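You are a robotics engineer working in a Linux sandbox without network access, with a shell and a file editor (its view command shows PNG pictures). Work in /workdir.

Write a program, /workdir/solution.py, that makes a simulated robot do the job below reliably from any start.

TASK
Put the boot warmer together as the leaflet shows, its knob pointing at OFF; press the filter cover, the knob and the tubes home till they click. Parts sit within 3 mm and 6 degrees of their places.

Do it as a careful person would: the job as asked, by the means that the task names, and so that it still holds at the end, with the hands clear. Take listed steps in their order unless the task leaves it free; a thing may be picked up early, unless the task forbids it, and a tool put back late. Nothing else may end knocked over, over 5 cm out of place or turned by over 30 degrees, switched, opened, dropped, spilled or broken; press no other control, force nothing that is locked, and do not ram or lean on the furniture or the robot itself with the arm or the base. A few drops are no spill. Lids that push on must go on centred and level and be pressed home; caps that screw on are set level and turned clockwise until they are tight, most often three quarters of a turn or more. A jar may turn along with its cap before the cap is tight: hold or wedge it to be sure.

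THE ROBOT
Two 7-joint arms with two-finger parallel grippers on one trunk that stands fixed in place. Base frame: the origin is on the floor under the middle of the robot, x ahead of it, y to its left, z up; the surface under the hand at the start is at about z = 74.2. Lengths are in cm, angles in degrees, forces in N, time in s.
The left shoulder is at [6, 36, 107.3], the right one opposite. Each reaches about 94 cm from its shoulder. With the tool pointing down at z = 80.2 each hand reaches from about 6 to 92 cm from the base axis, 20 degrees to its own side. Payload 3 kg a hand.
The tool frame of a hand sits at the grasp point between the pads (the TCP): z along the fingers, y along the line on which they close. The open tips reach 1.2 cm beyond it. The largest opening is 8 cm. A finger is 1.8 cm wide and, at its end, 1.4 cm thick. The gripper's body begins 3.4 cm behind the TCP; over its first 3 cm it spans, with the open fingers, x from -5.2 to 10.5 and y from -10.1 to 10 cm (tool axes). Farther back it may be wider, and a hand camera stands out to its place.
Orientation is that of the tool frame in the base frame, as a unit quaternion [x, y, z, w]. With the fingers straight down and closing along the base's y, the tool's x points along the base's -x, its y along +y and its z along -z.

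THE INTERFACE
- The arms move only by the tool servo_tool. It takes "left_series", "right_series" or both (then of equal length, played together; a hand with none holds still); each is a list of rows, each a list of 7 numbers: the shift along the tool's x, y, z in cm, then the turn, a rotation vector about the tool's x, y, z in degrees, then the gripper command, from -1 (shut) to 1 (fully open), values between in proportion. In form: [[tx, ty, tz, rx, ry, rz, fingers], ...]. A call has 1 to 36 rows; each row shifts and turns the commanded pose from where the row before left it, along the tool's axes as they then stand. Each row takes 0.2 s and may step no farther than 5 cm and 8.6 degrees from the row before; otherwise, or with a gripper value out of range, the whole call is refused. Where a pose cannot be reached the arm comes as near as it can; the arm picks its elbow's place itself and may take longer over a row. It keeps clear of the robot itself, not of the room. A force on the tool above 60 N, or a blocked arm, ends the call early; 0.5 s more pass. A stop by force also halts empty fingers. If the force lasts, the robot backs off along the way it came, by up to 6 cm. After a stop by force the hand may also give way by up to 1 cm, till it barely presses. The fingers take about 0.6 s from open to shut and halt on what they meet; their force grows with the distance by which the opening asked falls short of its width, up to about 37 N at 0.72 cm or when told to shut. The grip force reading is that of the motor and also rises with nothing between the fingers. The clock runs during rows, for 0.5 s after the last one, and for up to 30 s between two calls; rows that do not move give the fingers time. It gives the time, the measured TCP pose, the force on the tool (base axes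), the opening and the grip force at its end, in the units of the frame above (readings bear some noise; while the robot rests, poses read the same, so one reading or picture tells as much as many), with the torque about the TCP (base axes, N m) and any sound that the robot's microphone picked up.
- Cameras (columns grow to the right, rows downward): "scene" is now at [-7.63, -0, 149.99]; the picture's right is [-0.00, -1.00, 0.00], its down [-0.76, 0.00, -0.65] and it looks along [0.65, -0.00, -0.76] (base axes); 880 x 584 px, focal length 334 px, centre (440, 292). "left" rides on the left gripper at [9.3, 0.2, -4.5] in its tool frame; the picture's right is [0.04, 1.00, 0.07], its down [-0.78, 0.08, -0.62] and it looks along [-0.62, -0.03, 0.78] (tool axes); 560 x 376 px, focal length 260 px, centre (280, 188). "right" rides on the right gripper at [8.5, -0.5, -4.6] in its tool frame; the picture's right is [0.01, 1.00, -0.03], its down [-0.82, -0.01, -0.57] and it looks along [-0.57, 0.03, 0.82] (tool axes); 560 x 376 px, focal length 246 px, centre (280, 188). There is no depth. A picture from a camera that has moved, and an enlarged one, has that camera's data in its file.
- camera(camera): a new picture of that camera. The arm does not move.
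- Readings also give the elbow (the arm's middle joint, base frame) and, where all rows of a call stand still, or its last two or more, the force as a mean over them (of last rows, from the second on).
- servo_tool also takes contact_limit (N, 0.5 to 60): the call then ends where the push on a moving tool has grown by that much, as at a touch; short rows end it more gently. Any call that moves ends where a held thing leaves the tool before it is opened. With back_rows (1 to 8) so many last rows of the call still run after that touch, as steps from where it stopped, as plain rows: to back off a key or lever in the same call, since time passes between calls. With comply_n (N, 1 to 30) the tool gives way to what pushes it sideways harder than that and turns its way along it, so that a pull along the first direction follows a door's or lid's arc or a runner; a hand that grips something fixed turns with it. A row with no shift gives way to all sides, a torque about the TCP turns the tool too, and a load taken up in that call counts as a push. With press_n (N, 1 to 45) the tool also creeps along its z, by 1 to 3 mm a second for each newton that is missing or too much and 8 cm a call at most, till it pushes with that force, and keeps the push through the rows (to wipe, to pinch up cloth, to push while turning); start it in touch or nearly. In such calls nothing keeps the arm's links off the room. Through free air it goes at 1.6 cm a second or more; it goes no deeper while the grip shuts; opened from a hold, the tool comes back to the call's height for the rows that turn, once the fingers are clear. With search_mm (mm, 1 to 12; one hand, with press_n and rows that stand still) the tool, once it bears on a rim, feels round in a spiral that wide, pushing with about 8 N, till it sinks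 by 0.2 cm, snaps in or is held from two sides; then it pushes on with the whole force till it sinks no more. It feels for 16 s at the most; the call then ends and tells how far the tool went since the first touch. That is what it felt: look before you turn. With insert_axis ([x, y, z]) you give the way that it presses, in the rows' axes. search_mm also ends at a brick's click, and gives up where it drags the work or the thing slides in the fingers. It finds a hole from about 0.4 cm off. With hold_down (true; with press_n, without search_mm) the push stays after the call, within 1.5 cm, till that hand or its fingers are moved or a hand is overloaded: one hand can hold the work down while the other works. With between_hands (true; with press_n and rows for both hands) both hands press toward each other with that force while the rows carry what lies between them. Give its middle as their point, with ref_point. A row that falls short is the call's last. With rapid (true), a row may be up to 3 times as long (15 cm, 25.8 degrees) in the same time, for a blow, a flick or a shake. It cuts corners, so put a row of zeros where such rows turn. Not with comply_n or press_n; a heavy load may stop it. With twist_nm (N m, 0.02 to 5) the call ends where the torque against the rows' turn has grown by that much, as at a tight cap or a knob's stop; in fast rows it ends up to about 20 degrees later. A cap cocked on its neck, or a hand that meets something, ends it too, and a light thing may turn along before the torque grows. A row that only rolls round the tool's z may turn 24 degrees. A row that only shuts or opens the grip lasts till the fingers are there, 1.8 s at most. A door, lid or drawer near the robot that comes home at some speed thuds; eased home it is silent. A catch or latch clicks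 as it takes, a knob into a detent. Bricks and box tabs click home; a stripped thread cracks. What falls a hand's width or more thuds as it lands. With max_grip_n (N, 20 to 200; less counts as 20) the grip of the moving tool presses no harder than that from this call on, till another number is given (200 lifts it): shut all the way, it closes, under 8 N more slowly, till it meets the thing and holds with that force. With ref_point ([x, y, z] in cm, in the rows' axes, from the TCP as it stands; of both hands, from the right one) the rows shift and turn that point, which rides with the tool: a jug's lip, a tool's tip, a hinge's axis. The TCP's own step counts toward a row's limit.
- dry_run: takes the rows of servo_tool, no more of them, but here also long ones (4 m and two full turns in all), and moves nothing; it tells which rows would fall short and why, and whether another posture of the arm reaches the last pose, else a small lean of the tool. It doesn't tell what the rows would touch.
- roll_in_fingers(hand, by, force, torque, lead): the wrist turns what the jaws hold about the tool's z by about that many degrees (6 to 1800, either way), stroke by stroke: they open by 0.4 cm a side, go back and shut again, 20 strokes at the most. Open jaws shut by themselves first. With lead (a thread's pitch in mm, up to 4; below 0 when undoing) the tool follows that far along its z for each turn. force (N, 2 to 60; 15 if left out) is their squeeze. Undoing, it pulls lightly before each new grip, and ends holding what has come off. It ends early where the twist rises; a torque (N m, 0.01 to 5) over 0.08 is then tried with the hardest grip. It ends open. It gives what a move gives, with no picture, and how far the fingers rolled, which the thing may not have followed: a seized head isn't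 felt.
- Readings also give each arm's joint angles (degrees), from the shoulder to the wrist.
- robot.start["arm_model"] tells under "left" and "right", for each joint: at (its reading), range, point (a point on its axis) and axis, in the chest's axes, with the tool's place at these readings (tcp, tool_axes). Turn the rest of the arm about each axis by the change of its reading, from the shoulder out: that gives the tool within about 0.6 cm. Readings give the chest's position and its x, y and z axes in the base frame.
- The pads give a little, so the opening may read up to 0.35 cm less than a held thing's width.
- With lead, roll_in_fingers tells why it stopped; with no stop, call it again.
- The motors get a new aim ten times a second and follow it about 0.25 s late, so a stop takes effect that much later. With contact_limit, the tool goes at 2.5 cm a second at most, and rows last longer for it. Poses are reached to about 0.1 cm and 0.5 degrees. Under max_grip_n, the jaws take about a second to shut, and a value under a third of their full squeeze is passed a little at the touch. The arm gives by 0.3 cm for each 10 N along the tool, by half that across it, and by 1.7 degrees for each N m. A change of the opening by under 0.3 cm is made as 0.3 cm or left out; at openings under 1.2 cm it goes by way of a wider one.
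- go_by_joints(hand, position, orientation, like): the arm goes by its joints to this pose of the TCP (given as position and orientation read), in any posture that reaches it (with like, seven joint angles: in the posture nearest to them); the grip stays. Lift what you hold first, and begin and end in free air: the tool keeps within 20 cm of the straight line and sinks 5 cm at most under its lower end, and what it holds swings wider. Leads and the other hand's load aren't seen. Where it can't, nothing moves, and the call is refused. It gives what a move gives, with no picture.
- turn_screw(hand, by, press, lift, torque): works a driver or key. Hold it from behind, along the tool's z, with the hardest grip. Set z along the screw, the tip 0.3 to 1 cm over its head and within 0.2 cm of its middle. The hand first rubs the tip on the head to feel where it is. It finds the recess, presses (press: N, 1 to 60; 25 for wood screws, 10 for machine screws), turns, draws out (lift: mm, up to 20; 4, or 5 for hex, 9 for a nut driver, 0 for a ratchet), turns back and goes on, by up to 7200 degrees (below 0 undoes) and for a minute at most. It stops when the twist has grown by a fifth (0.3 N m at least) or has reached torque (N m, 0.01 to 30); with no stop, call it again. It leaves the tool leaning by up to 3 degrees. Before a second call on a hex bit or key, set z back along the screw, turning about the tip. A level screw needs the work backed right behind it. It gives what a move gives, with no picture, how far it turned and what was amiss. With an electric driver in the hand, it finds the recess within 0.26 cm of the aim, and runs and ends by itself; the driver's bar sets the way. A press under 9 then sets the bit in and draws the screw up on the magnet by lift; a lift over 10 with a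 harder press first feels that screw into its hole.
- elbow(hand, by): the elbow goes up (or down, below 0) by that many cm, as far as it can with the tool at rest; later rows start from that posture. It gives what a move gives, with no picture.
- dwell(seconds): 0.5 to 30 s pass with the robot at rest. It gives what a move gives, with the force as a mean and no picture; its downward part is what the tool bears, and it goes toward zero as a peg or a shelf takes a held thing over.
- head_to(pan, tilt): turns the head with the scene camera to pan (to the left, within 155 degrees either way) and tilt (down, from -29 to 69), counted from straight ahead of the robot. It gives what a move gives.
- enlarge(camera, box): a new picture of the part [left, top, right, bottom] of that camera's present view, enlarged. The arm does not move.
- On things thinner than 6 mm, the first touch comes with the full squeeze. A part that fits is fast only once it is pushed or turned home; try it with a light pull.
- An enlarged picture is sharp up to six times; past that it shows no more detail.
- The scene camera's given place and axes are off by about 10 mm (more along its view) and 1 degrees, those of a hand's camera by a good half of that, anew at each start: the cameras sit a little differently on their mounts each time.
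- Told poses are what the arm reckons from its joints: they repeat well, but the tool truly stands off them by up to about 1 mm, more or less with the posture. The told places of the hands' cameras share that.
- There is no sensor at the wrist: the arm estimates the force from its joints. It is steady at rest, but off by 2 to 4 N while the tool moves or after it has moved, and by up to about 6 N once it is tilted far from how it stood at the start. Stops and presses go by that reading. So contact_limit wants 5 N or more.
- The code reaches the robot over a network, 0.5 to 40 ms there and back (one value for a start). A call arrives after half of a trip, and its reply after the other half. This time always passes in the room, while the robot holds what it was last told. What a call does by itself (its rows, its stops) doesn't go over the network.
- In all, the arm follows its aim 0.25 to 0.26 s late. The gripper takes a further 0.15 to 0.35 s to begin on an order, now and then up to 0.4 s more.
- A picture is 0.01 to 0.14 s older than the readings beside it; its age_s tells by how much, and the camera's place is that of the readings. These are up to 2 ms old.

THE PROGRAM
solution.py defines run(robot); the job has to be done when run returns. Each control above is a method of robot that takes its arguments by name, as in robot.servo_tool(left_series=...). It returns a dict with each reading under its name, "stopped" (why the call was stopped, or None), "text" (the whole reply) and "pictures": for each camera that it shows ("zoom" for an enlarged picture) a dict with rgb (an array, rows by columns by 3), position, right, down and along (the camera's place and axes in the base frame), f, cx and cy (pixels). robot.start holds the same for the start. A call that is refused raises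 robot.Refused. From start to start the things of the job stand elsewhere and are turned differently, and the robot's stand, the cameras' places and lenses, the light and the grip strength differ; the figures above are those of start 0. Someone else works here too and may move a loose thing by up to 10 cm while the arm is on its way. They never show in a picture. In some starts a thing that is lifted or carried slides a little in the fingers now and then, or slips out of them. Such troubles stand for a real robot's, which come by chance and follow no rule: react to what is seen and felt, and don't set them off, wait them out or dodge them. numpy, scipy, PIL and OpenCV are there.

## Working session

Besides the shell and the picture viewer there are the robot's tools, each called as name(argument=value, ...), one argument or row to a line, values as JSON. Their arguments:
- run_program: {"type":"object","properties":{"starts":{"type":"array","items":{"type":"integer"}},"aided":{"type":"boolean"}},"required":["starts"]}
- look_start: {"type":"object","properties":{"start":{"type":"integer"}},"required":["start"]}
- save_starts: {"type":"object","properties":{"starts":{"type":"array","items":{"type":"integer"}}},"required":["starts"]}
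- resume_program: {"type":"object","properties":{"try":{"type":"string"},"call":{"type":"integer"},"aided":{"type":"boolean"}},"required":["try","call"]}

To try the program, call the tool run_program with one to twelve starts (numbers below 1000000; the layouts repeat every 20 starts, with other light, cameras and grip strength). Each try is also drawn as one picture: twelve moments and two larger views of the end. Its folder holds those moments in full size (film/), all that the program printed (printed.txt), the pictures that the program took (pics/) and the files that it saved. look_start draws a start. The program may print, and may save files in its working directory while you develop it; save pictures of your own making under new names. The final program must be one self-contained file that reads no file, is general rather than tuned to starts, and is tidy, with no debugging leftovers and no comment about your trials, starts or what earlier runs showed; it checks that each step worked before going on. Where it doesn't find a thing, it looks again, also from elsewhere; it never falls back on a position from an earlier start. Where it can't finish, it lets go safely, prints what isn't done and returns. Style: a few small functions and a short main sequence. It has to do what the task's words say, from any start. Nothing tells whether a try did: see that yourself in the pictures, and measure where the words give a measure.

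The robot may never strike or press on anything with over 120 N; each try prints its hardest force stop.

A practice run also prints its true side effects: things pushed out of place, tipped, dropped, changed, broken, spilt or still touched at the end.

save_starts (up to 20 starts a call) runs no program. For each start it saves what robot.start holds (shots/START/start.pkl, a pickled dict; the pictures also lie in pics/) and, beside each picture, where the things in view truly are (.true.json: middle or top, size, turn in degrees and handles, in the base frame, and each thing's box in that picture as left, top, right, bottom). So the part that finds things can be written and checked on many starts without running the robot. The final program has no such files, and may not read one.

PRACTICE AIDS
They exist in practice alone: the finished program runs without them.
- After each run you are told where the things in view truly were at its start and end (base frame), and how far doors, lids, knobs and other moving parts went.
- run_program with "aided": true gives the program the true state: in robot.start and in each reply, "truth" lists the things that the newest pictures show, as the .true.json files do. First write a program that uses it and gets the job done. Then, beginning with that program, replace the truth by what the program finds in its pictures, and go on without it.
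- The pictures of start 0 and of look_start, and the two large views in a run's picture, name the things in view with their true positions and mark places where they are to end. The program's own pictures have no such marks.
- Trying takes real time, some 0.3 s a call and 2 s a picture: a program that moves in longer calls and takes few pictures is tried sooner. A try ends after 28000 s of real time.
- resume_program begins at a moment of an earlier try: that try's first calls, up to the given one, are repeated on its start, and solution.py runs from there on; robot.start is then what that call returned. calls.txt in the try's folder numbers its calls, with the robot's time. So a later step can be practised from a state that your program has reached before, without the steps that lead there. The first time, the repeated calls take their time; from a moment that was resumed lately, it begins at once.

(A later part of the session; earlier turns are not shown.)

```bash
cd /workdir && cat src/e_find.py src/f_kin.py src/g_robot.py
```

```text
# ---------------------------------------------------------------- finding things

ON_TABLE, ADRIFT = (1, 1, 0, 0, 0, 10), (1, 1, 1, 3, 3, 5)
SURE, LIKELY = 0.5, 0.35
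ENOUGH = {"felt": 0.6, "cover": 0.6, "knob": 0.55, "tube": 0.48, "cup": 0.7, "nozzle": 0.65}


def square(centre, radius, step):
    """A level grid of points about the centre."""
    count = max(1, round(2 * radius / step))
    line = (np.arange(count) - (count - 1) / 2) * step
    return centre + np.stack(np.meshgrid(line, line, 0, indexing="ij"), -1).reshape(-1, 3)


def refined(kind, pose, view, spread=ON_TABLE, reaches=(0.7, 0.5, 0.3, 0.2, 0.1)):
    """The pose near this one in which the part's edges lie best on the picture's."""
    return nudged(pose, fit_edges(lambda x: [(kind, nudged(pose, x), view)], spread, reaches))


def aimed(knob, pose, view):
    """The knob's pose turned so that its pointer lies on the red mark, and whether there is such a mark."""
    angles = np.radians(np.arange(0, 360, 2))
    rays = -np.c_[np.cos(angles), np.sin(angles), 0 * angles][:, None] * np.linspace(0.4, 1, 6)[:, None] * knob.scale
    red = view.sample(view.project(apply(pose, rays + knob.middle)), view.warmth).mean(axis=1)
    red -= np.median(red)
    mark = np.maximum(red - red.max() / 2, 0) @ np.exp(1j * angles)
    return pose @ turn(z=np.angle(mark, deg=True)), red.max() > 0.15


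def share_shown(kind, pose, view):
    return view.shows(apply(pose, kind.inner_points)).mean()


def support(kind, pose, view):
    """From 0 to 1: how well edges and colours bear out that the part is there, as far as the view shows it."""
    points, normals, lengths = visible_edges(kind, pose, view)
    inner = apply(pose, kind.inner_points)
    inner = inner[view.shows(inner)]
    if len(inner) < 5 or len(points) < 8:
        return 0.0
    pixels = view.project(apply(pose, points))
    slack = max(0.7, 0.05 * view.focal / view.depth(place_of(pose)))
    met = view.sample(pixels[:, None] + np.linspace(-slack, slack, 5)[:, None] * normals[:, None], view.crisp)
    edges = np.average(np.einsum("nkd,nd->nk", met, doubled(normals)).max(axis=1).clip(0), weights=lengths)
    colour = view.sample(view.project(inner), view.coloured(*COLOURS[kind.name])).mean()
    return edges * np.interp(colour, (0.6, 0.95) if kind.name == "felt" else (0, 0.7), (0, 1))


def settled(kind, pose, view, spread=ON_TABLE):
    """The support for the part near this pose, and its refined pose."""
    pose, doubt = refined(kind, pose, view, spread), 1.0
    if kind.name == "knob":
        pose = refined(kind, aimed(kind, pose, view)[0], view, spread, (0.3, 0.2, 0.1))
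        pose, marked = aimed(kind, pose, view)
        doubt = 1.0 if marked or apply(inverse(pose), place_of(view.pose))[2] < 0 else 0.5
    return doubt * support(kind, pose, view), pose


def guesses(kind, rests, view, centre, radius, bodies=(), step=0.45):
    """Rough scores and poses of the part within a level square about the centre, outside these bodies."""
    depth = norm(centre - place_of(view.pose))
    grain = view.grain(max(1.2, 0.38 * step * view.focal / depth))
    colour = view.coloured(*COLOURS[kind.name]) * view.open
    width = int(kind.size[1] * 1.4 * view.focal / depth) + 1
    promise = np.minimum(cv2.blur(colour, (width, width)) / 0.12, cv2.blur(norm(grain), (width, width)) / 0.06)
    tile = 2 * radius / np.ceil(2 * radius / (0.22 * depth))
    for middle, (rest, period) in itertools.product(square(centre, radius, tile), rests):
        offsets = square(np.zeros(3), tile / 2, step)
        spots = place_of(kind.resting(rest, middle)) + offsets
        offsets = offsets[(view.sample(view.project(spots), promise) > 1) & view.shows(spots) & (least_gaps(bodies, spots) > 0.5)]
        for yaw in np.arange(0, max(period, 1), 200 * step / kind.size.max()) if len(offsets) else []:
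            pose = kind.resting(turn(z=yaw) @ rest, middle)
            score = shifted_scores(kind, pose, offsets, view, grain, colour)
            for best in np.argsort(-score)[:12]:
                yield score[best], shift(*offsets[best]) @ pose


def shifted_scores(kind, pose, offsets, view, grain, colour):
    points, runs = kind.outline(apply(inverse(pose), place_of(view.pose)))
    along = view.project(apply(pose, points + runs / 2)) - view.project(apply(pose, points - runs / 2))
    lengths = np.cumsum(norm(along))
    chosen = np.searchsorted(lengths, np.linspace(0, lengths[-1], 56, endpoint=False))
    met = view.sample(view.project(apply(pose, points[chosen]) + offsets[:, None]), grain)
    inner = view.sample(view.project(apply(pose, kind.inner_points[:12]) + offsets[:, None]), colour)
    return -np.einsum("nkd,kd->n", met, doubled(unit(along[chosen]))) / 56 * np.minimum(inner.mean(axis=1) / 0.7, 1)


def likeliest(kind, scored_poses, count):
    """The best poses, leaving out those that only repeat a better one."""
    chosen = []
    for _, pose in sorted(scored_poses, key=lambda guess: -guess[0]):
        if all(distance(pose, other) > kind.size.max() / 2 or pose[2, :3] @ other[2, :3] < 0.9 for other in chosen):
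            chosen.append(pose)
            if len(chosen) == count:
                break
    return chosen


def best_of(scored):
    return max(scored, key=lambda entry: entry[0], default=(0, None))


def find_base(view, centre, radius, scales):
    """The support, pose and scale of the base about this point of the table."""
    found = [(0, None, None)]
    for kind in (Kind("base", scale) for scale in scales):
        for pose in likeliest(kind, guesses(kind, RESTS["base"], view, centre, radius, step=0.9), 1):
            for start in (pose, pose @ turn(z=180)):
                x = fit_edges(lambda x: [(kind, sized(nudged(start, x), 1 + x[6]), view)],
                              (*ON_TABLE, np.std(scales)), (1.2, 0.8, 0.5, 0.3, 0.2))
                found.append((support(kind, sized(nudged(start, x), 1 + x[6]), view), nudged(start, x),
                              kind.scale * (1 + x[6])))
    return best_of(found)


def followed(things, view, radius, yaws=(0,)):
    """The level motion, within this radius and by one of these yaws, after which the things lie best on the view."""
    offsets, pivot = square(np.zeros(3), radius, 0.3), shift(*place_of(things[0].pose))
    grain = view.grain(max(1.2, 0.2 * view.focal / view.depth(place_of(pivot))))
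    colours = {thing.kind: view.coloured(*COLOURS[thing.kind.name]) for thing in things}
    found = []
    for motion in (pivot @ turn(z=yaw) @ inverse(pivot) for yaw in yaws):
        scores = sum(shifted_scores(thing.kind, motion @ thing.pose, offsets, view, grain, colours[thing.kind])
                     * thing.kind.size.max() for thing in things)
        found.append((scores.max(), shift(*offsets[scores.argmax()]) @ motion))
    return best_of(found)[1]


def calibration(base, pose, views, middle_height=None):
    """From (camera, view) pairs that show the base: the least support, its pose and scale, the cameras' corrections."""
    cameras = sorted({camera for camera, _ in views})

    def corrections(x):
        return {camera: shift(*c[:3]) @ turn(*c[3:]) for camera, c in zip(cameras, x[7:].reshape(-1, 6))}

    def model(x):
        return [(base, sized(nudged(pose, x), 1 + x[6]), view.at(view.pose @ corrections(x)[camera]))
                for camera, view in views]

    spread = np.r_[2, 2, 1 if middle_height is None else 0, 0, 0, 3, 0.03,
                   np.repeat([1.0 if camera == "scene" else 0.5 for camera in cameras], 6)]
    x = np.zeros(len(spread))
    x[2] = 0 if middle_height is None else middle_height - pose[2, 3]
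    for radius in (6, 2, 0.5):
        matches = [match_edges(base, refined(base, followed([Thing(base, there)], view, radius) @ there, view, ADRIFT), view, 0.1)
                   for _, there, view in model(x)]
        for tolerance in (1, 0.3, 0.1):
            x = improved(x, model, matches, spread, tolerance)
    return min(support(*triple) for triple in model(x)), nudged(pose, x), base.scale * (1 + x[6]), corrections(x)


def foot_line(view, beyond):
    """The ends of the nearest long edge of paper that runs across the table beyond this point, or None."""
    across, ahead = np.meshgrid(np.arange(-60, 90.0), np.arange(7, 55, 0.2))
    paper = cv2.dilate(view.coloured((-0.2, 1.5), (-0.2, 0.3)), np.ones((12, 1)), anchor=(0, 11))
    edges = view.crisp * np.roll(paper, 4, axis=0)[..., None]
    found = []
    for yaw in np.arange(-20, 20, 0.5):
        points = apply(shift(*beyond) @ turn(z=yaw), np.dstack([ahead, across, 0 * ahead]))
        pixels = view.project(points)
        met = -np.sum(view.sample(pixels, edges) * doubled(unit(pixels[:, 1:2] - pixels[:, :1])), axis=2)
        total = np.cumsum(np.where(view.shows(points), np.maximum(met, 0) - 0.5, 0.001), axis=1)
        gain = total - np.minimum.accumulate(total, axis=1)
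        for row in np.flatnonzero(gain.max(axis=1) > 9):
            last = gain[row].argmax()
            ends = points[row, [total[row, :last].argmin(), last]]
            found.append((gain[row, last] - ends[:, 0].mean(), ends))
    return best_of(found)[1]


def clutter_discs(view, centre):
    """Middles and radii of discs that cover the rough things on the table about the centre."""
    count, step = 220, 0.5
    points = square(centre, count * step / 2, step).reshape(count, count, 3)
    pixels = view.project(points)
    energy = blurred(edge_energy(view.colours), 1.5)
    roughness = cv2.medianBlur((4 * np.sqrt(np.abs(energy[..., 2] - norm(energy[..., :2])))).astype(np.uint8), 15)
    rough = np.float32(roughness > 2.5 * np.median(roughness) + 2)
    foreign = view.shows(points) & (view.sample(pixels, view.coloured((-0.3, 0.6), (-0.2, 0.2))) < 0.5)
    radii = cv2.distanceTransform(cv2.medianBlur(foreign.astype(np.uint8), 5), cv2.DIST_L2, 5) * step
    radii = np.minimum(radii, 9) * view.sample(pixels, rough).round()
    while radii.max() > 1.8:
        middle, radius = points.reshape(-1, 3)[radii.argmax()], radii.max()
        radii[norm(points - middle) < 0.8 * radius] = 0
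        yield middle, radius


# ---------------------------------------------------------------- arm model

class Kinematics:
    """Forward and inverse kinematics of one arm, for many postures at once."""

    def __init__(self, model, chest):
        self.zero = np.array(model["at"])
        self.low, self.high = np.transpose(model["range"]) + [[8, 8, 8, 27, 8, 8, 10], [-8, -8, -8, -8, -8, -8, -10]]
        self.points = apply(chest, model["point"])
        self.axes = unit(np.array(model["axis"])) @ chest[:3, :3].T
        self.tool = shift(*model["tcp"])
        self.tool[:3, :3] = Rotation.from_matrix(np.transpose(model["tool_axes"])).as_matrix()
        self.tool = chest @ self.tool
        self.shoulder = self.points[0]

    def forward(self, joints):
        """The tool's pose, and a point on each joint's axis and its direction."""
        angles = np.radians(joints - self.zero)[..., None, None]
        link = np.broadcast_to(np.eye(4), joints.shape[:-1] + (4, 4))
        points, axes = [], []
        for k, (point, axis) in enumerate(zip(self.points, self.axes)):
            points.append(link[..., :3, :3] @ point + link[..., :3, 3])
            axes.append(link[..., :3, :3] @ axis)
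            twist = np.zeros((4, 4))
            twist[:3, :3], twist[:3, 3] = np.cross(np.eye(3), axis), np.cross(point, axis)
            angle = angles[..., k, :, :]
            link = link @ (np.eye(4) + np.sin(angle) * twist + (1 - np.cos(angle)) * (twist @ twist))
        return link @ self.tool, np.stack(points, -2), np.stack(axes, -2)

    def bearing(self, points):
        offset = points - self.shoulder
        return np.degrees(np.arctan2(offset[..., 1], offset[..., 0]))

    def strain(self, joints):
        """A cost that grows as joints near the ends of their ranges."""
        return 3 * np.sum(((2 * joints - self.low - self.high) / (self.high - self.low)) ** 6, axis=-1)

    def solve(self, goals, near=None):
        """Joint angles for these tool poses, elbow up or near the given ones, and which of them reach."""
        goals = np.array(goals)
        joints = np.zeros((len(goals), 7)) + ([0, 15, 0, 100, 0, 65, 0] if near is None else near)
        if near is None:
            joints[:, 0] = self.bearing(goals[:, :3, 3]) * self.axes[0, 2]
        middle = (self.low[6] + self.high[6]) / 2
        freedom = np.array([0.5, 1, 0.3, 1, 1, 1, 2])
        for round_ in range(28):
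            tool, points, axes = self.forward(joints)
            twist = Rotation.from_matrix(goals[:, :3, :3] @ tool[:, :3, :3].transpose(0, 2, 1)).as_rotvec()
            error = np.c_[(goals - tool)[:, :3, 3] / 30, twist]
            if norm(error).max() < 2e-4:
                break
            slopes = np.dstack([np.cross(axes, tool[:, None, :3, 3] - points) / 30, axes]) * freedom[:, None]
            effort = np.linalg.solve(slopes.transpose(0, 2, 1) @ slopes + 2e-3 * np.eye(6), error[..., None])
            step = np.degrees(slopes @ effort)[..., 0]
            joints += freedom * step / np.maximum(np.abs(step).max(axis=1, keepdims=True) / 20, 1)
            if near is None and round_ < 12:
                joints[:, 6] = middle + wrap(joints[:, 6] - middle)
                joints[:, :6] = np.clip(joints, self.low, self.high)[:, :6]
            else:
                joints = np.clip(joints, self.low, self.high)
        return joints, norm(error) < 3e-3


OPEN, SLACK, RELEASE = 8.0, 1.6, 0.7


def hand_bodies(opening):
    """The corners, in the tool's frame, of the two fingers and of the palm."""
    finger = [(x, opening / 2 + y, z) for x in (-1.05, 1.05) for y, z in ((0, 1.2), (1.5, 1.2), (0, -3.5), (3.6, -3.5))]
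    return np.array([finger, np.multiply(finger, (1, -1, 1)), list(itertools.product((-5, 2), (-10, 10), (-3.3, -4)))])


def hand_spheres(opening):
    """Rows of x, y, z and radius in the tool's frame: spheres that cover the hand, with some room to spare."""
    finger = [(0.45, 0.95, 0.75, 0.45), (-0.45, 0.95, 0.75, 0.45), (0, 1.1, -0.6, 1.0), (0, 1.6, -2.2, 1.2)]
    return np.array([*[(x, side * (opening / 2 + y), z, radius) for x, y, z, radius in finger for side in (-1, 1)],
                     *itertools.product((-1.1, 1.1), np.linspace(-9.3, 9.3, 12), [-4.4], [1.3]),
                     *itertools.product([0], np.linspace(-7.7, 7.7, 7), [-7.9], [3.3]),
                     *itertools.product([-4.2], (-2, 0, 2), (-5.4, -7.3), [1.5]),
                     (9, 0, -6.2, 2.5), (6.5, 0, -7.7, 1.9), (4, 0, -9, 1.9), (0, -6.3, -13, 3.3), (0, 6.3, -13, 3.3),
                     *itertools.product([0], [0], (-12.5, -15.5, -18.5, -22), [5.1])])


def arm_spheres(kinematics, joints, on_tool):
    """The middles, for each posture, and the radii of spheres that cover the forearm and what rides on the tool."""
    tool, points, axes = kinematics.forward(joints)
    elbow, wrist, inward = points[:, 3], points[:, 5], axes[:, 5] * -np.sign(kinematics.shoulder[1])
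    forearm = [wrist, wrist + 8 * inward, *[wrist + share * (elbow - wrist) for share in (0.2, 0.4, 0.6)]]
    carried = on_tool[:, :3] @ tool[:, :3, :3].transpose(0, 2, 1) + tool[:, None, :3, 3]
    return np.hstack([carried, np.stack(forearm, 1)]), np.r_[on_tool[:, 3], 6.5, 6.5, 8, 8, 8]


# ---------------------------------------------------------------- the robot

class Trouble(Exception):
    """A step did not work; looking again and trying anew may help."""


def attempt(step, *arguments, **options):
    """Do a step; tell whether it went through, and print why if it did not."""
    try:
        step(*arguments, **options)
    except Trouble as trouble:
        print(f"Setback: {trouble}.")
        return False
    return True


class Link:
    """The connection to the robot, with its latest readings and a count of the clicks heard."""

    def __init__(self, robot):
        self.robot, self.readings, self.clicks = robot, dict(robot.start), 0

    def call(self, control, **arguments):
        try:
            reply = getattr(self.robot, control)(**arguments)
        except self.robot.Refused as why:
            raise Trouble(f"{control} was refused: {why}") from why
        self.readings.update(reply)
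        self.clicks += bool(re.search("heard:.*(snap|click)", reply["text"]))
        return reply


class Camera:
    """The scene camera, or the one that rides on an arm."""

    def __init__(self, link, name, arm=None):
        self.link, self.name, self.arm = link, name, arm
        self.whole = View(link.call("camera", camera=name)["pictures"][name])
        self.mount = inverse(self.carrier()) @ self.whole.pose
        self.correction, self.table_tone = np.eye(4), 0

    def carrier(self):
        return self.arm.pose if self.arm else np.eye(4)

    def picture(self, points):
        """A picture, enlarged as far as these points stay in it."""
        size = self.whole.size
        pixels = np.clip(self.whole.at(self.carrier() @ self.mount @ self.correction).project(points), 0, size)
        half = size * max(np.max(np.ptp(pixels, axis=0) / size), 1 / 6) / 2
        middle = np.clip((pixels.min(axis=0) + pixels.max(axis=0)) / 2, half, size - half)
        box = [int(round(value)) for value in np.r_[middle - half, middle + half]]
        return self.link.call("enlarge", camera=self.name, box=box)["pictures"]["zoom"]

    def look(self, points):
        view = View(self.picture(points), self.correction, self.table_tone)
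        return view.past(apply(self.arm.pose, hand_bodies(self.arm.width))) if self.arm else view


class Arm:
    """One arm with its gripper and camera. `load` is the part that it holds, `hold` that part's pose in the tool's frame."""

    def __init__(self, link, hand):
        self.link, self.hand = link, hand
        chest = shift(*link.readings["chest position"])
        chest[:3, :3] = np.transpose(link.readings["chest axes"])
        self.kinematics = Kinematics(link.readings["arm_model"][hand], chest)
        side = np.sign(self.kinematics.shoulder[1])
        self.parking = shift(*self.kinematics.shoulder + [30, 16 * side, 7]) @ pointing_down(20 * side)
        self.opening, self.load, self.hold = OPEN, None, None
        self.camera = Camera(link, hand, self)

    @property
    def pose(self):
        pose = shift(*self.link.readings[f"{self.hand}_position"])
        pose[:3, :3] = Rotation.from_quat(self.link.readings[f"{self.hand}_orientation"]).as_matrix()
        return pose

    @property
    def joints(self):
        return np.array(self.link.readings[f"{self.hand}_joint angles"])

    @property
    def width(self):
        return self.link.readings[f"{self.hand}_grip_width"]

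    def servo(self, steps, **options):
        """Play these rows with the present opening; tell why they were stopped, if they were."""
        rows = [[*map(float, step), 2 * float(self.opening) / OPEN - 1] for step in steps]
        for first in range(0, len(rows), 36):
            series = {f"{self.hand}_series": rows[first:first + 36]}
            stopped = self.link.call("servo_tool", **series, **options)["stopped"]
            if self.load and ("left the tool" in (stopped or "") or self.width < 1):
                part, self.load = self.load, None
                self.grip(self.opening)
                self.load = part if self.width > self.opening + 1 else None
                raise Trouble(f"the {part.kind.name} slipped")
            if stopped:
                return stopped
        return None

    def follow(self, poses, step=3.5, **options):
        steps = []
        for start, end in zip([self.pose, *poses], poses):
            twist = turn_between(start, end)
            count = int(max(distance(start, end) / step, norm(twist) / 8)) + 1
            way = (place_of(end) - place_of(start)) / count
            steps += [np.r_[way @ (start @ turn(*twist * k / count))[:3, :3], twist / count] for k in range(count)]
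        return self.servo(steps, **options)

    def is_at(self, goal, within):
        return distance(self.pose, goal) < within and norm(turn_between(self.pose, goal)) < 6 * within

    def move(self, goal):
        """Go straight to the goal, and put right what is left of the way."""
        for _ in range(3):
            if not self.is_at(goal, 0.25) and self.follow([goal], step=1.5):
                break
        if not self.is_at(goal, 0.4):
            raise Trouble(f"the {self.hand} arm did not get to its goal")

    def feel(self, goal, step=0.3, force=6):
        """Go slowly toward the goal; tell whether a touch ended the move."""
        return bool(self.follow([goal], step, contact_limit=force))

    def press(self, force, **options):
        """Push straight down."""
        self.servo(np.zeros((12, 6)), press_n=force, insert_axis=(-self.pose[2, :3]).tolist(), **options)

    def grip(self, opening, **options):
        self.opening = min(opening, OPEN)
        self.servo(np.zeros((2, 6)), **options)

    def let_go(self):
        self.load = None
        self.grip(self.width + RELEASE)

    def go_by_joints(self, joints):
        goal = self.kinematics.forward(joints)[0]
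        self.link.call("go_by_joints", hand=self.hand, position=place_of(goal).tolist(), like=joints.tolist(),
                       orientation=Rotation.from_matrix(goal[:3, :3]).as_quat().tolist())
```

```bash
cd /workdir && cat src/h_bench.py src/i_plan.py src/j_survey.py
```

```text
# ---------------------------------------------------------------- what stands on the table

class Body(namedtuple("Body", "pose half round")):
    """A box or an upright cylinder to keep clear of."""

    def gaps(self, points):
        local = np.abs((points - place_of(self.pose)) @ self.pose[:3, :3])
        if self.round:
            local[..., 0], local[..., 1] = np.hypot(local[..., 0], local[..., 1]), -np.inf
        return norm(np.maximum(local - self.half, 0)) + np.minimum((local - self.half).max(axis=-1), 0)

    def grown(self, margin):
        return self._replace(half=self.half + margin)

    @property
    def corners(self):
        return apply(self.pose, list(itertools.product(*[(-half, half) for half in self.half])))


class Thing:
    """The base or a part, with its pose and, once it is fitted, its seat."""

    def __init__(self, kind, pose, seat=None):
        self.kind, self.pose, self.seat = kind, pose, seat

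    @property
    def upright(self):
        return abs(self.pose[2, 2]) > 0.7

    @property
    def buckles(self):
        """Whether it would buckle in a firm grip from above."""
        return self.kind.name == "felt" and self.upright

    @property
    def body(self):
        return Body(self.pose, self.kind.size / 2, self.kind.round)

    @property
    def corners(self):
        return apply(self.pose, self.kind.corners)


class Bench:
    """The robot's arms and cameras, and all that is known of the table."""

    def __init__(self, robot):
        self.link = Link(robot)
        self.arms = [Arm(self.link, hand) for hand in HANDS]
        self.scene = Camera(self.link, "scene")
        self.kinds, self.base, self.parts = {}, None, []
        self.leaflets, self.clutter, self.footing = [], [], []
        self.refuted, self.doubts = [], []

    def set_base(self, pose, scale):
        self.kinds = {name: Kind(name, scale) for name in SOLIDS}
        self.base, self.parts = Thing(self.kinds["base"], pose), []

    def base_motion(self, view, rough=np.eye(4), spread=ON_TABLE):
        """The support for the base in this view, and the motion that it has made, which is about the rough one."""
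        view = view.past(apply(rough, part.corners) for part in self.fitted)
        score, pose = settled(self.base.kind, rough @ self.base.pose, view, spread)
        return score, pose @ inverse(self.base.pose)

    def move_base(self, motion):
        for thing in [self.base] + self.fitted:
            thing.pose = motion @ thing.pose

    def on_base(self, spot, height):
        return self.base.pose @ shift(*np.r_[spot, height] * self.base.kind.scale - self.base.kind.middle)

    def seat_pose(self, seat):
        return self.on_base(seat.spot, seat.floor) @ shift(*self.kinds[seat.name].middle)

    def slide(self, seat):
        """How far above its seat a part is let go: the frame stops the fingertips, and the tube stops the palm."""
        depth = (seat.rim - seat.floor) * self.base.kind.scale
        return depth - {"felt": 0.35, "cup": 4.4}.get(seat.name, depth)

    def depth(self, seat):
        """How far below the seat's rim the hand takes the part."""
        return (seat.rim - seat.floor) * self.base.kind.scale - self.slide(seat)

    def carrier(self, seat):
        """The fitted tube or the base on which the seat is."""
        return next((part for part in self.fitted if part.seat[:2] == ("tube", seat.spot) and part.seat != seat), self.base)

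    def supposing(self, gone=None, *added, filled=()):
        """The bench as it would be without one part, with these others, and with these seats filled."""
        bench = copy.copy(self)
        bench.parts = [part for part in self.parts if part is not gone]
        bench.parts += [Thing(self.kinds[seat.name], self.seat_pose(seat), seat)
                        for seat in self.open_seats() if seat in filled] + list(added)
        return bench

    @property
    def centre(self):
        """The point of the table under the base."""
        return place_of(self.on_base((0, 0), 0))

    @property
    def fitted(self):
        return [part for part in self.parts if part.seat]

    def loose(self, *names):
        return [part for part in self.parts if not part.seat and (part.kind.name in names or not names)]

    def is_on_table(self, part):
        return bool(part.corners[:, 2].min() < self.centre[2] + 0.5)

    def open_seats(self):
        return [seat for seat in SEATS if all(part.seat != seat for part in self.parts)]

    def missing(self, name):
        held = [arm.load for arm in self.arms if arm.load]
        return sum(seat.name == name for seat in SEATS) - sum(part.kind.name == name for part in self.parts + held)

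    def bodies(self, *left_out):
        """The things on the table whose shape is known."""
        scale = self.base.kind.scale
        base = [Body(self.on_base((0, 0), DECK / 2), np.r_[self.base.kind.size[:2], DECK * scale] / 2, False),
                *[Body(self.on_base(socket, DECK), np.array([2.08, 2.08, SOCKET_TOP - DECK]) * scale, True)
                  for socket in SOCKETS]]
        return base + self.leaflets + [part.body for part in self.parts if part not in left_out]

    def obstacles(self, *left_out):
        table = Body(shift(*self.centre - 5 * UP), np.array([200, 200, 5]), False)
        return [table, *self.clutter, *self.bodies(*left_out)]

    def note_footing(self):
        self.footing += [*self.base.body.corners, *[place_of(thing.pose) for thing in self.parts + self.clutter],
                         *[corner for leaflet in self.leaflets for corner in leaflet.corners[[0, 2]]]]

    def has_footing(self, point):
        """Whether the point lies among places where things have stood, and so on the table."""
        hull = cv2.convexHull(np.float32(self.footing)[:, :2].copy())
        return cv2.pointPolygonTest(hull, tuple(map(float, point[:2])), False) >= 0

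    def unhidden(self, view, pose, *left_out):
        """The view without the things that stand in front of this pose."""
        eye = place_of(view.pose)
        low = pose[2, 3] < self.centre[2] + DECK
        nearer = [thing for thing in self.parts + [self.base] * bool(low) if thing not in left_out
                  and norm((place_of(thing.pose) - eye)[:2]) < norm((place_of(pose) - eye)[:2]) - 0.5]
        return view.past(thing.corners for thing in nearer + self.leaflets * bool(pose[2, 3] < self.centre[2] + 2.5))


def least_gaps(bodies, points):
    """For each point, how far it is from the nearest of these bodies."""
    middle = points.reshape(-1, 3).mean(axis=0)
    reach = norm(points - middle).max() + 12
    return np.min([np.full(points.shape[:-1], 12.0)] + [body.gaps(points) for body in bodies if body.gaps(middle) < reach], axis=0)


# ---------------------------------------------------------------- planning

HOVER, ALOFT = 6.5, 14
Station = namedtuple("Station", "cost arm tool joints")
Target = namedtuple("Target", "goals obstacles hover seat")
Transfer = namedtuple("Transfer", "cost part width pick target")


def robot_bodies(arm):
    """What the arm has to keep clear of on the robot: its own foot and the other arm, parked."""
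    shoulder, mirror = arm.kinematics.shoulder, [1, -1, 1]
    return [Body(shift(*shoulder - 25 * UP), np.array([13, 13, 25]), True),
            Body(shift(*shoulder * mirror), np.array([15, 15, 45]), True),
            Body(shift(*place_of(arm.parking) * mirror + 15 * UP), np.array([14, 14, 19]), True)]


def clearances(arm, obstacles, joints, on_tool, offsets=(0,)):
    """For each posture and each sphere on the arm: its least gap to anything while it is shifted by these offsets."""
    middles, radii = arm_spheres(arm.kinematics, joints, on_tool)
    return np.min([least_gaps(obstacles + robot_bodies(arm), middles + offset) for offset in offsets], axis=0) - radii


def stations(arm, obstacles, tools, opening, ways=(HOVER * UP,)):
    """For each tool pose: what it costs the arm to work there and along these ways from there, and its posture."""
    _, first, back = np.unique(np.round(tools, 2).reshape(-1, 16) + 0.0, axis=0, return_index=True, return_inverse=True)
    goals = np.array(tools)[first]
    joints, reached = arm.kinematics.solve(goals)
    for way in ways:
        reached &= arm.kinematics.solve(shift(*way) @ goals, joints)[1]
    offsets = np.vstack([subdivided([0 * way, way], step=2.5) for way in ways])
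    gaps = clearances(arm, obstacles, joints, hand_spheres(opening), offsets)
    lean = np.arccos(np.clip(-goals[:, 2, 2], -1, 1))
    cost = (2 * lean + 3 * lean ** 2 + 0.3 * np.sum(np.maximum(1.5 - gaps, 0) ** 2, axis=1)
            + arm.kinematics.strain(joints) + np.where(reached & (gaps.min(axis=1) > 0.1), 0, np.inf))
    return [Station(cost[k], arm, tool, joints[k]) for tool, k in zip(tools, back.ravel())]


def workable(options):
    return sorted((option for option in options if option.cost < np.inf), key=lambda option: option.cost)


def cheapest(options):
    return next(iter(workable(options)), None)


def heading_of(part):
    """The yaw of a lying part's axis, or of an upright part's length."""
    return yaw_of(part.pose if part.upright else part.pose @ turn(y=90))


def grasps(part, cramped):
    """The tool poses that can take the part, under the width that it has between the fingers.
    Those for a cramped place grip higher up and lean in more ways."""
    kind, axes = part.kind, part.pose[:3, :3]
    height, middle = kind.half_extent(axes[2]), shift(*place_of(part.pose)) @ turn(z=heading_of(part))
    if part.buckles:
        return {kind.size[1]: [middle @ turn(z=yaw) @ shift(0.35, 0, kind.middle[2] + 0.3) @ pointing_down(0, pitch)
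                               for yaw in (0, 180) for pitch in np.arange(-30, 31, 7.5)]}
    tips = max(0.35 - height, height - 3.7) if part.upright else max(height - 4, -1.1)
    tips += cramped * (0.8 if kind.name == "cover" else 0.5)
    yaws = range(0, 360, 15 if kind.round and part.upright else 90)
    rolls = (-14, -7, 0, 7, 14) if cramped and kind.name == "tube" and not part.upright else (0,)
    found = {}
    for yaw, pitch, roll in itertools.product(yaws, np.arange(-30, 46, 7.5 if cramped else 15), rolls):
        frame = middle @ turn(z=yaw) @ turn(x=roll)
        length, width = (2 * kind.half_extent(axis @ axes) for axis in frame[:3, :2].T)
        level = tips + (np.abs(turn(y=pitch)[2, :3]) @ [0.9, 0, 1.2] if part.upright else 1.2)
        ends = [0] if part.upright or length < 6.4 else [np.sign(pitch)] if abs(pitch) > 15 else [-1, 0, 1]
        if width < OPEN - 1:
            found.setdefault(round(width, 1), []).extend(
                frame @ shift(end * (length / 2 - 2.2), 0, level) @ pointing_down(0, pitch) for end in ends)
    return found


def picks(bench, part, tiers=(False, True)):
    """The part's widths, each with stations from which one arm can take it across that width."""
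    for cramped, arm in itertools.product(tiers, bench.arms):
        for width, tools in grasps(part, cramped).items():
            if found := workable(stations(arm, bench.obstacles(part), tools, min(width + SLACK, OPEN))):
                yield width, found


def seat_target(bench, seat):
    goals = raised(bench.seat_pose(seat), bench.slide(seat)) @ bench.kinds[seat.name].symmetries()
    beneath = [part for part in bench.fitted if part.seat.spot == seat.spot]
    return Target(goals, bench.obstacles(*beneath), bench.depth(seat) + 4.5, seat)


def table_target(bench, part):
    return Target(part.pose @ part.kind.symmetries(), bench.obstacles(), HOVER, None)


def placings(arm, holds, width, target):
    """For each way to hold a part, the best station that brings it to the target, or None."""
    tools = target.goals @ inverse(np.array(holds))[:, None]
    owners, columns = np.nonzero(tools[..., 2, 2] < 0.1)
    if not len(owners):
        return [None] * len(holds)
    found = stations(arm, target.obstacles, tools[owners, columns], width + RELEASE, (target.hover * UP,))
    return [cheapest(found[k] for k in np.flatnonzero(owners == owner)) for owner in range(len(holds))]


def transfer(bench, part, targets):
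    """The best way to bring the part to one of the targets, or None."""
    options = []
    for cramped in (False, True):
        for (width, found), target in itertools.product(picks(bench, part, [cramped]), targets):
            ends = placings(found[0].arm, [inverse(pick.tool) @ part.pose for pick in found], width, target)
            options += [Transfer(pick.cost + end.cost + 5 * cramped, part, width, pick, target)
                        for pick, end in zip(found, ends) if end]
        if options and cheapest(options).cost < 12:
            break
    return cheapest(options)


def route(arm, obstacles, joints):
    """The postures along the lowest way to these joint angles that keeps clear of the obstacles."""
    on_tool = hand_spheres(arm.width)
    if arm.load:
        on_tool = np.vstack([on_tool, np.insert(apply(arm.hold, arm.load.kind.inner_points), 3, 0.5, axis=1)])
    lifted = []
    for end in (arm.joints, joints):
        pose = arm.kinematics.forward(end)[0]
        back = unit((arm.kinematics.shoulder - place_of(pose)) * [1, 1, 0])
        lifts = [shift(*up * UP + inward * back) @ pose for up, inward in ((6, 0), (13, 0), (22, 0), (14, 9), (28, 14))]
        lifted.append([end, *arm.kinematics.solve(lifts, end)[0]])
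    options = []
    for i, j in sorted(itertools.product(range(6), repeat=2), key=sum):
        path = subdivided([arm.joints, lifted[0][i], lifted[1][j], joints], [2, 2, 1.5, 1.5, 1, 1, 1], 6)
        gaps = clearances(arm, obstacles, path, on_tool).min(axis=1)
        gone = np.cumsum(np.r_[0, norm(np.diff(path, axis=0))])
        wanted = np.minimum(np.minimum(gaps[0] + 0.05 * gone, gaps[-1] + 0.05 * (gone[-1] - gone)) - 0.3, 3)
        options.append(((gaps - wanted).min(), path))
        if options[-1][0] > 0:
            break
    return best_of(options)[1]


def travel(station, obstacles, height=0):
    """Bring the arm to the station, or to this height above it, in a posture in which it can work there."""
    arm, goal = station.arm, raised(station.tool, height)
    (joints, joints_aloft), _ = arm.kinematics.solve([goal, raised(goal, ALOFT)], station.joints)
    path = route(arm, obstacles, joints)
    if arm.follow([*arm.kinematics.forward(path[1:-1])[0], goal]):
        raise Trouble(f"the {arm.hand} arm was stopped on its way")
    working, reached = arm.kinematics.solve([station.tool], arm.joints)
    if not (arm.is_at(goal, 3) and reached[0] and clearances(arm, obstacles, working, np.zeros((0, 4))).min() > -1):
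        arm.follow([raised(arm.pose, ALOFT)])
        arm.go_by_joints(joints_aloft)
    arm.move(goal)


def park(arm, obstacles):
    """Take the arm up and aside, out of the scene camera's view."""
    if not arm.is_at(arm.parking, 1):
        travel(Station(0, arm, arm.parking, arm.kinematics.solve([arm.parking])[0][0]), obstacles)


def go_to(bench, station, height=0, opening=None, obstacles=None):
    """Park the other arm, set the fingers and travel to the station."""
    obstacles = obstacles or bench.obstacles()
    for arm in bench.arms:
        if arm is not station.arm:
            park(arm, obstacles)
    if opening:
        station.arm.opening = min(opening, OPEN)
    travel(station, obstacles, height)


def viewpoints(arm, obstacles, point, ranges, asides=(0,)):
    """The stations from which the arm's camera has the point at these ranges, so far aside in its picture."""
    tools = []
    for yaw, pitch, away, aside in itertools.product(range(0, 360, 30), (-25, 0, 35), ranges, asides):
        sight = apply(arm.camera.mount, away * unit(np.array([aside, -0.1, 1])))
        tools.append(shift(*point) @ pointing_down(yaw, pitch) @ shift(*-sight))
    return workable(stations(arm, obstacles, tools, OPEN, ways=(-2 * UP,)))


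# ---------------------------------------------------------------- looking round

WORK_RADIUS, TALLEST_PART, FINGERTIPS = 45, 17, 1.2


def ball(centre, radius):
    return centre + radius * unit(np.array(list(itertools.product((-1, 0, 1), repeat=3))))


def slab(point, height):
    """A body that covers the whole table up to this height above the point."""
    return Body(shift(*point), np.array([200, 200, height]), False)


def work_area(centre):
    return square(centre + [0, 5, 0], WORK_RADIUS, 5) * [0.7, 1, 1] + centre * [0.3, 0, 0]


def see_leaflets(bench, view):
    """Note the leaflets as boards that lean back from their foot lines."""
    bench.leaflets = []
    view = view.past(thing.corners for thing in [bench.base] + bench.parts)
    while len(bench.leaflets) < 3 and (ends := foot_line(view, bench.centre)) is not None:
        x, y, _ = ends[1] - ends[0]
        foot = shift(*ends.mean(axis=0)) @ turn(z=np.degrees(np.arctan2(-x, y)))
        half = np.array([12, max(np.hypot(x, y) / 2 + 1, 20), 15.5])
        bench.leaflets.append(Body(foot @ turn(y=18) @ shift(half[0], 0, half[2]), half, False))
        view = view.past([bench.leaflets[-1].grown(2).corners])


def see_clutter(bench, view):
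    view = view.past(thing.corners for thing in [bench.base] + bench.parts + bench.leaflets)
    bench.clutter = [Body(shift(*middle), np.array([radius, radius, 2 + radius]), True)
                     for middle, radius in clutter_discs(view, bench.centre)]


def finds(bench, kind, rests, view, centre, radius):
    """Such parts, resting like this, at the places that nothing else takes up, with their scores."""
    taken = bench.bodies() + [leaflet.grown([0, 20, 0]) for leaflet in bench.leaflets]
    for pose in likeliest(kind, guesses(kind, rests, view, centre, radius, taken), 12):
        clear_view = bench.unhidden(view, pose)
        score, pose = settled(kind, pose, clear_view)
        refuted = sum(other.kind is kind and distance(other.pose, pose) < 1 for other in bench.refuted)
        yield score * min(1, share_shown(kind, pose, clear_view) / 0.7) * 0.8 ** refuted, Thing(kind, pose)


def add_parts(bench, view, centre, radius):
    """Search the view for the parts that are not accounted for: the easiest to see and the usual rests first."""
    for rests, name in itertools.product((RESTS, ODD_RESTS), ("cover", "cup", "nozzle", "knob", "tube", "felt")):
        found = finds(bench, bench.kinds[name], rests[name], view, centre, radius) if bench.missing(name) else []
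        for score, part in sorted(found, key=lambda entry: -entry[0]):
            has_room = np.percentile(least_gaps(bench.bodies(), apply(part.pose, part.kind.inner_points)), 20) > 0
            if score > ENOUGH[name] and has_room and bench.missing(name):
                bench.parts.append(part)


def still_there(bench, part, view):
    view = bench.unhidden(view, part.pose, part)
    return (share_shown(part.kind, part.pose, view) < 0.6
            or support(part.kind, refined(part.kind, part.pose, view, reaches=(0.4, 0.3, 0.2)), view) > SURE)


def track_base(bench, view):
    """Follow the base, in case it has been moved."""
    score, motion = bench.base_motion(view)
    if score < 0.75:
        rough = followed([bench.base] + bench.fitted, view, 13, range(-40, 41, 5))
        score, motion = best_of([(score, motion), bench.base_motion(view, rough)])
    if score < SURE:
        raise Trouble("the base is not to be seen")
    if norm(apply(motion, bench.base.corners) - bench.base.corners).max() > 0.15:
        bench.move_base(motion)
        bench.move_base(bench.base_motion(bench.scene.look(bench.base.corners))[1])


def look_round(bench):
    """Clear the scene camera's view and bring what is known of the table up to date."""
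    for arm in bench.arms:
        park(arm, bench.obstacles())
    view = bench.scene.look(work_area(bench.centre))
    track_base(bench, view)
    bench.parts = [part for part in bench.parts if part.seat or still_there(bench, part, view)]
    if not bench.fitted:
        see_leaflets(bench, view)
    add_parts(bench, view, bench.centre, WORK_RADIUS)
    if not bench.fitted:
        see_leaflets(bench, view)
    see_clutter(bench, view)


def look_from_above(bench, *names):
    """Search with the hands' cameras, on the base and round it, for such parts as the scene camera does not show."""
    for offset in ((0, 0, DECK * bench.base.kind.scale), (8, 16, 0), (8, -16, 0), (-15, 22, 0), (-15, -22, 0), (5, 40, 0)):
        point, obstacles = bench.centre + offset, bench.obstacles() + [slab(bench.centre, TALLEST_PART)]
        if not any(map(bench.missing, names)):
            break
        station = cheapest(option._replace(cost=option.cost + 30 * (option.tool @ arm.camera.mount)[2, 2])
                           for arm in bench.arms if not arm.load for option in viewpoints(arm, obstacles, point, (34, 45)))
        if station:
            go_to(bench, station, obstacles=obstacles)
            view = station.arm.camera.look(ball(point, 22))
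            for level in {point[2], bench.centre[2]}:
                add_parts(bench, view, np.r_[point[:2], level], 12 if level > bench.centre[2] else 22)


def base_views(bench, arm, count=5):
    """Pictures of the base that the arm's camera takes from stations as unlike each other as can be."""
    middle, outline = place_of(bench.base.pose), bench.base.body.grown([3, 3, 0]).corners
    obstacles = [slab(bench.centre, TALLEST_PART), *[leaflet.grown(4) for leaflet in bench.leaflets]]
    options = viewpoints(arm, obstacles, middle, (27, 38, 52), (-0.55, 0, 0.55))
    options = options[:max(20, len(options) * 2 // 3)]
    traits = np.array([np.r_[option.tool[:3, 0], option.tool[:3, 2], apply(inverse(option.tool), middle) / 25] for option in options])
    chosen = [0]
    while len(chosen) < count:
        chosen.append(norm(traits[:, None] - traits[chosen]).min(axis=1).argmax())
    pictures = []
    for station in sorted((options[k] for k in chosen), key=lambda option: option.joints[6]):
        if attempt(go_to, bench, station, obstacles=obstacles):
            pictures.append(arm.camera.picture(outline))
    if len(pictures) < 3:
        raise Trouble(f"the {arm.hand} camera got too few views of the base")
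    park(arm, obstacles)
    table = square(bench.centre, 20, 1)
    arm.camera.table_tone = np.median([View(picture).past([outline]).tone_at(table) for picture in pictures], axis=0)
    return [View(picture, table_tone=arm.camera.table_tone) for picture in pictures]


def calibrate(bench, views, deck_height=None):
    """Settle the base's pose, the kit's size and the cameras' corrections."""
    base = bench.base
    middle_height = deck_height and deck_height - DECK * base.kind.scale + base.kind.middle[2]
    score, pose, scale, corrections = calibration(base.kind, base.pose, views, middle_height)
    if score < LIKELY:
        raise Trouble("the pictures of the base do not agree")
    bench.set_base(pose, scale)
    for camera in [bench.scene] + [arm.camera for arm in bench.arms]:
        camera.correction = corrections[camera.name]


def touched_deck_height(bench):
    """The height of the base's top by a light touch, or None if no hand gets there."""
    spot = raised(bench.on_base((0, 1), DECK), FINGERTIPS + 0.5)
    tools = [spot @ pointing_down(yaw) for yaw in range(0, 360, 15)]
    station = cheapest(option for arm in bench.arms for option in stations(arm, bench.obstacles(), tools, 1.3))
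    if not station:
        return None
    arm = station.arm
    go_to(bench, station, HOVER, opening=1.3)
    arm.move(raised(station.tool, 0.7))
    touched = arm.feel(raised(station.tool, -1.7), step=0.15)
    height = arm.pose[2, 3] - FINGERTIPS
    arm.move(raised(station.tool, HOVER))
    park(arm, bench.obstacles())
    return height if touched and abs(height + FINGERTIPS + 0.5 - spot[2, 3]) < 0.8 else None


def get_bearings(bench):
    """Find the base, calibrate the cameras on it, and find the parts."""
    centre = np.array([60, 0, ROUGH_TABLE_HEIGHT])
    for arm in bench.arms:
        park(arm, [slab(centre, TALLEST_PART)])
    picture = bench.scene.picture(work_area(centre))
    bench.scene.table_tone = View(picture).tone_at(square(centre + [5, 15, 0], 20, 1))
    view = View(picture, table_tone=bench.scene.table_tone)
    score, pose, scale = find_base(view, centre, WORK_RADIUS, USUAL_SCALE * np.array([0.93, 1, 1.07]))
    if score < LIKELY:
        raise Trouble("the base is not to be seen")
    bench.set_base(pose, scale)
    see_leaflets(bench, view)
    views = [(arm.hand, view) for arm in bench.arms for view in base_views(bench, arm)]
    views.append(("scene", View(bench.scene.picture(bench.base.corners), table_tone=bench.scene.table_tone)))
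    calibrate(bench, views)
    look_round(bench)
    calibrate(bench, views, touched_deck_height(bench))
    look_round(bench)
    look_from_above(bench, *bench.kinds)
    look_round(bench)
    bench.note_footing()
```

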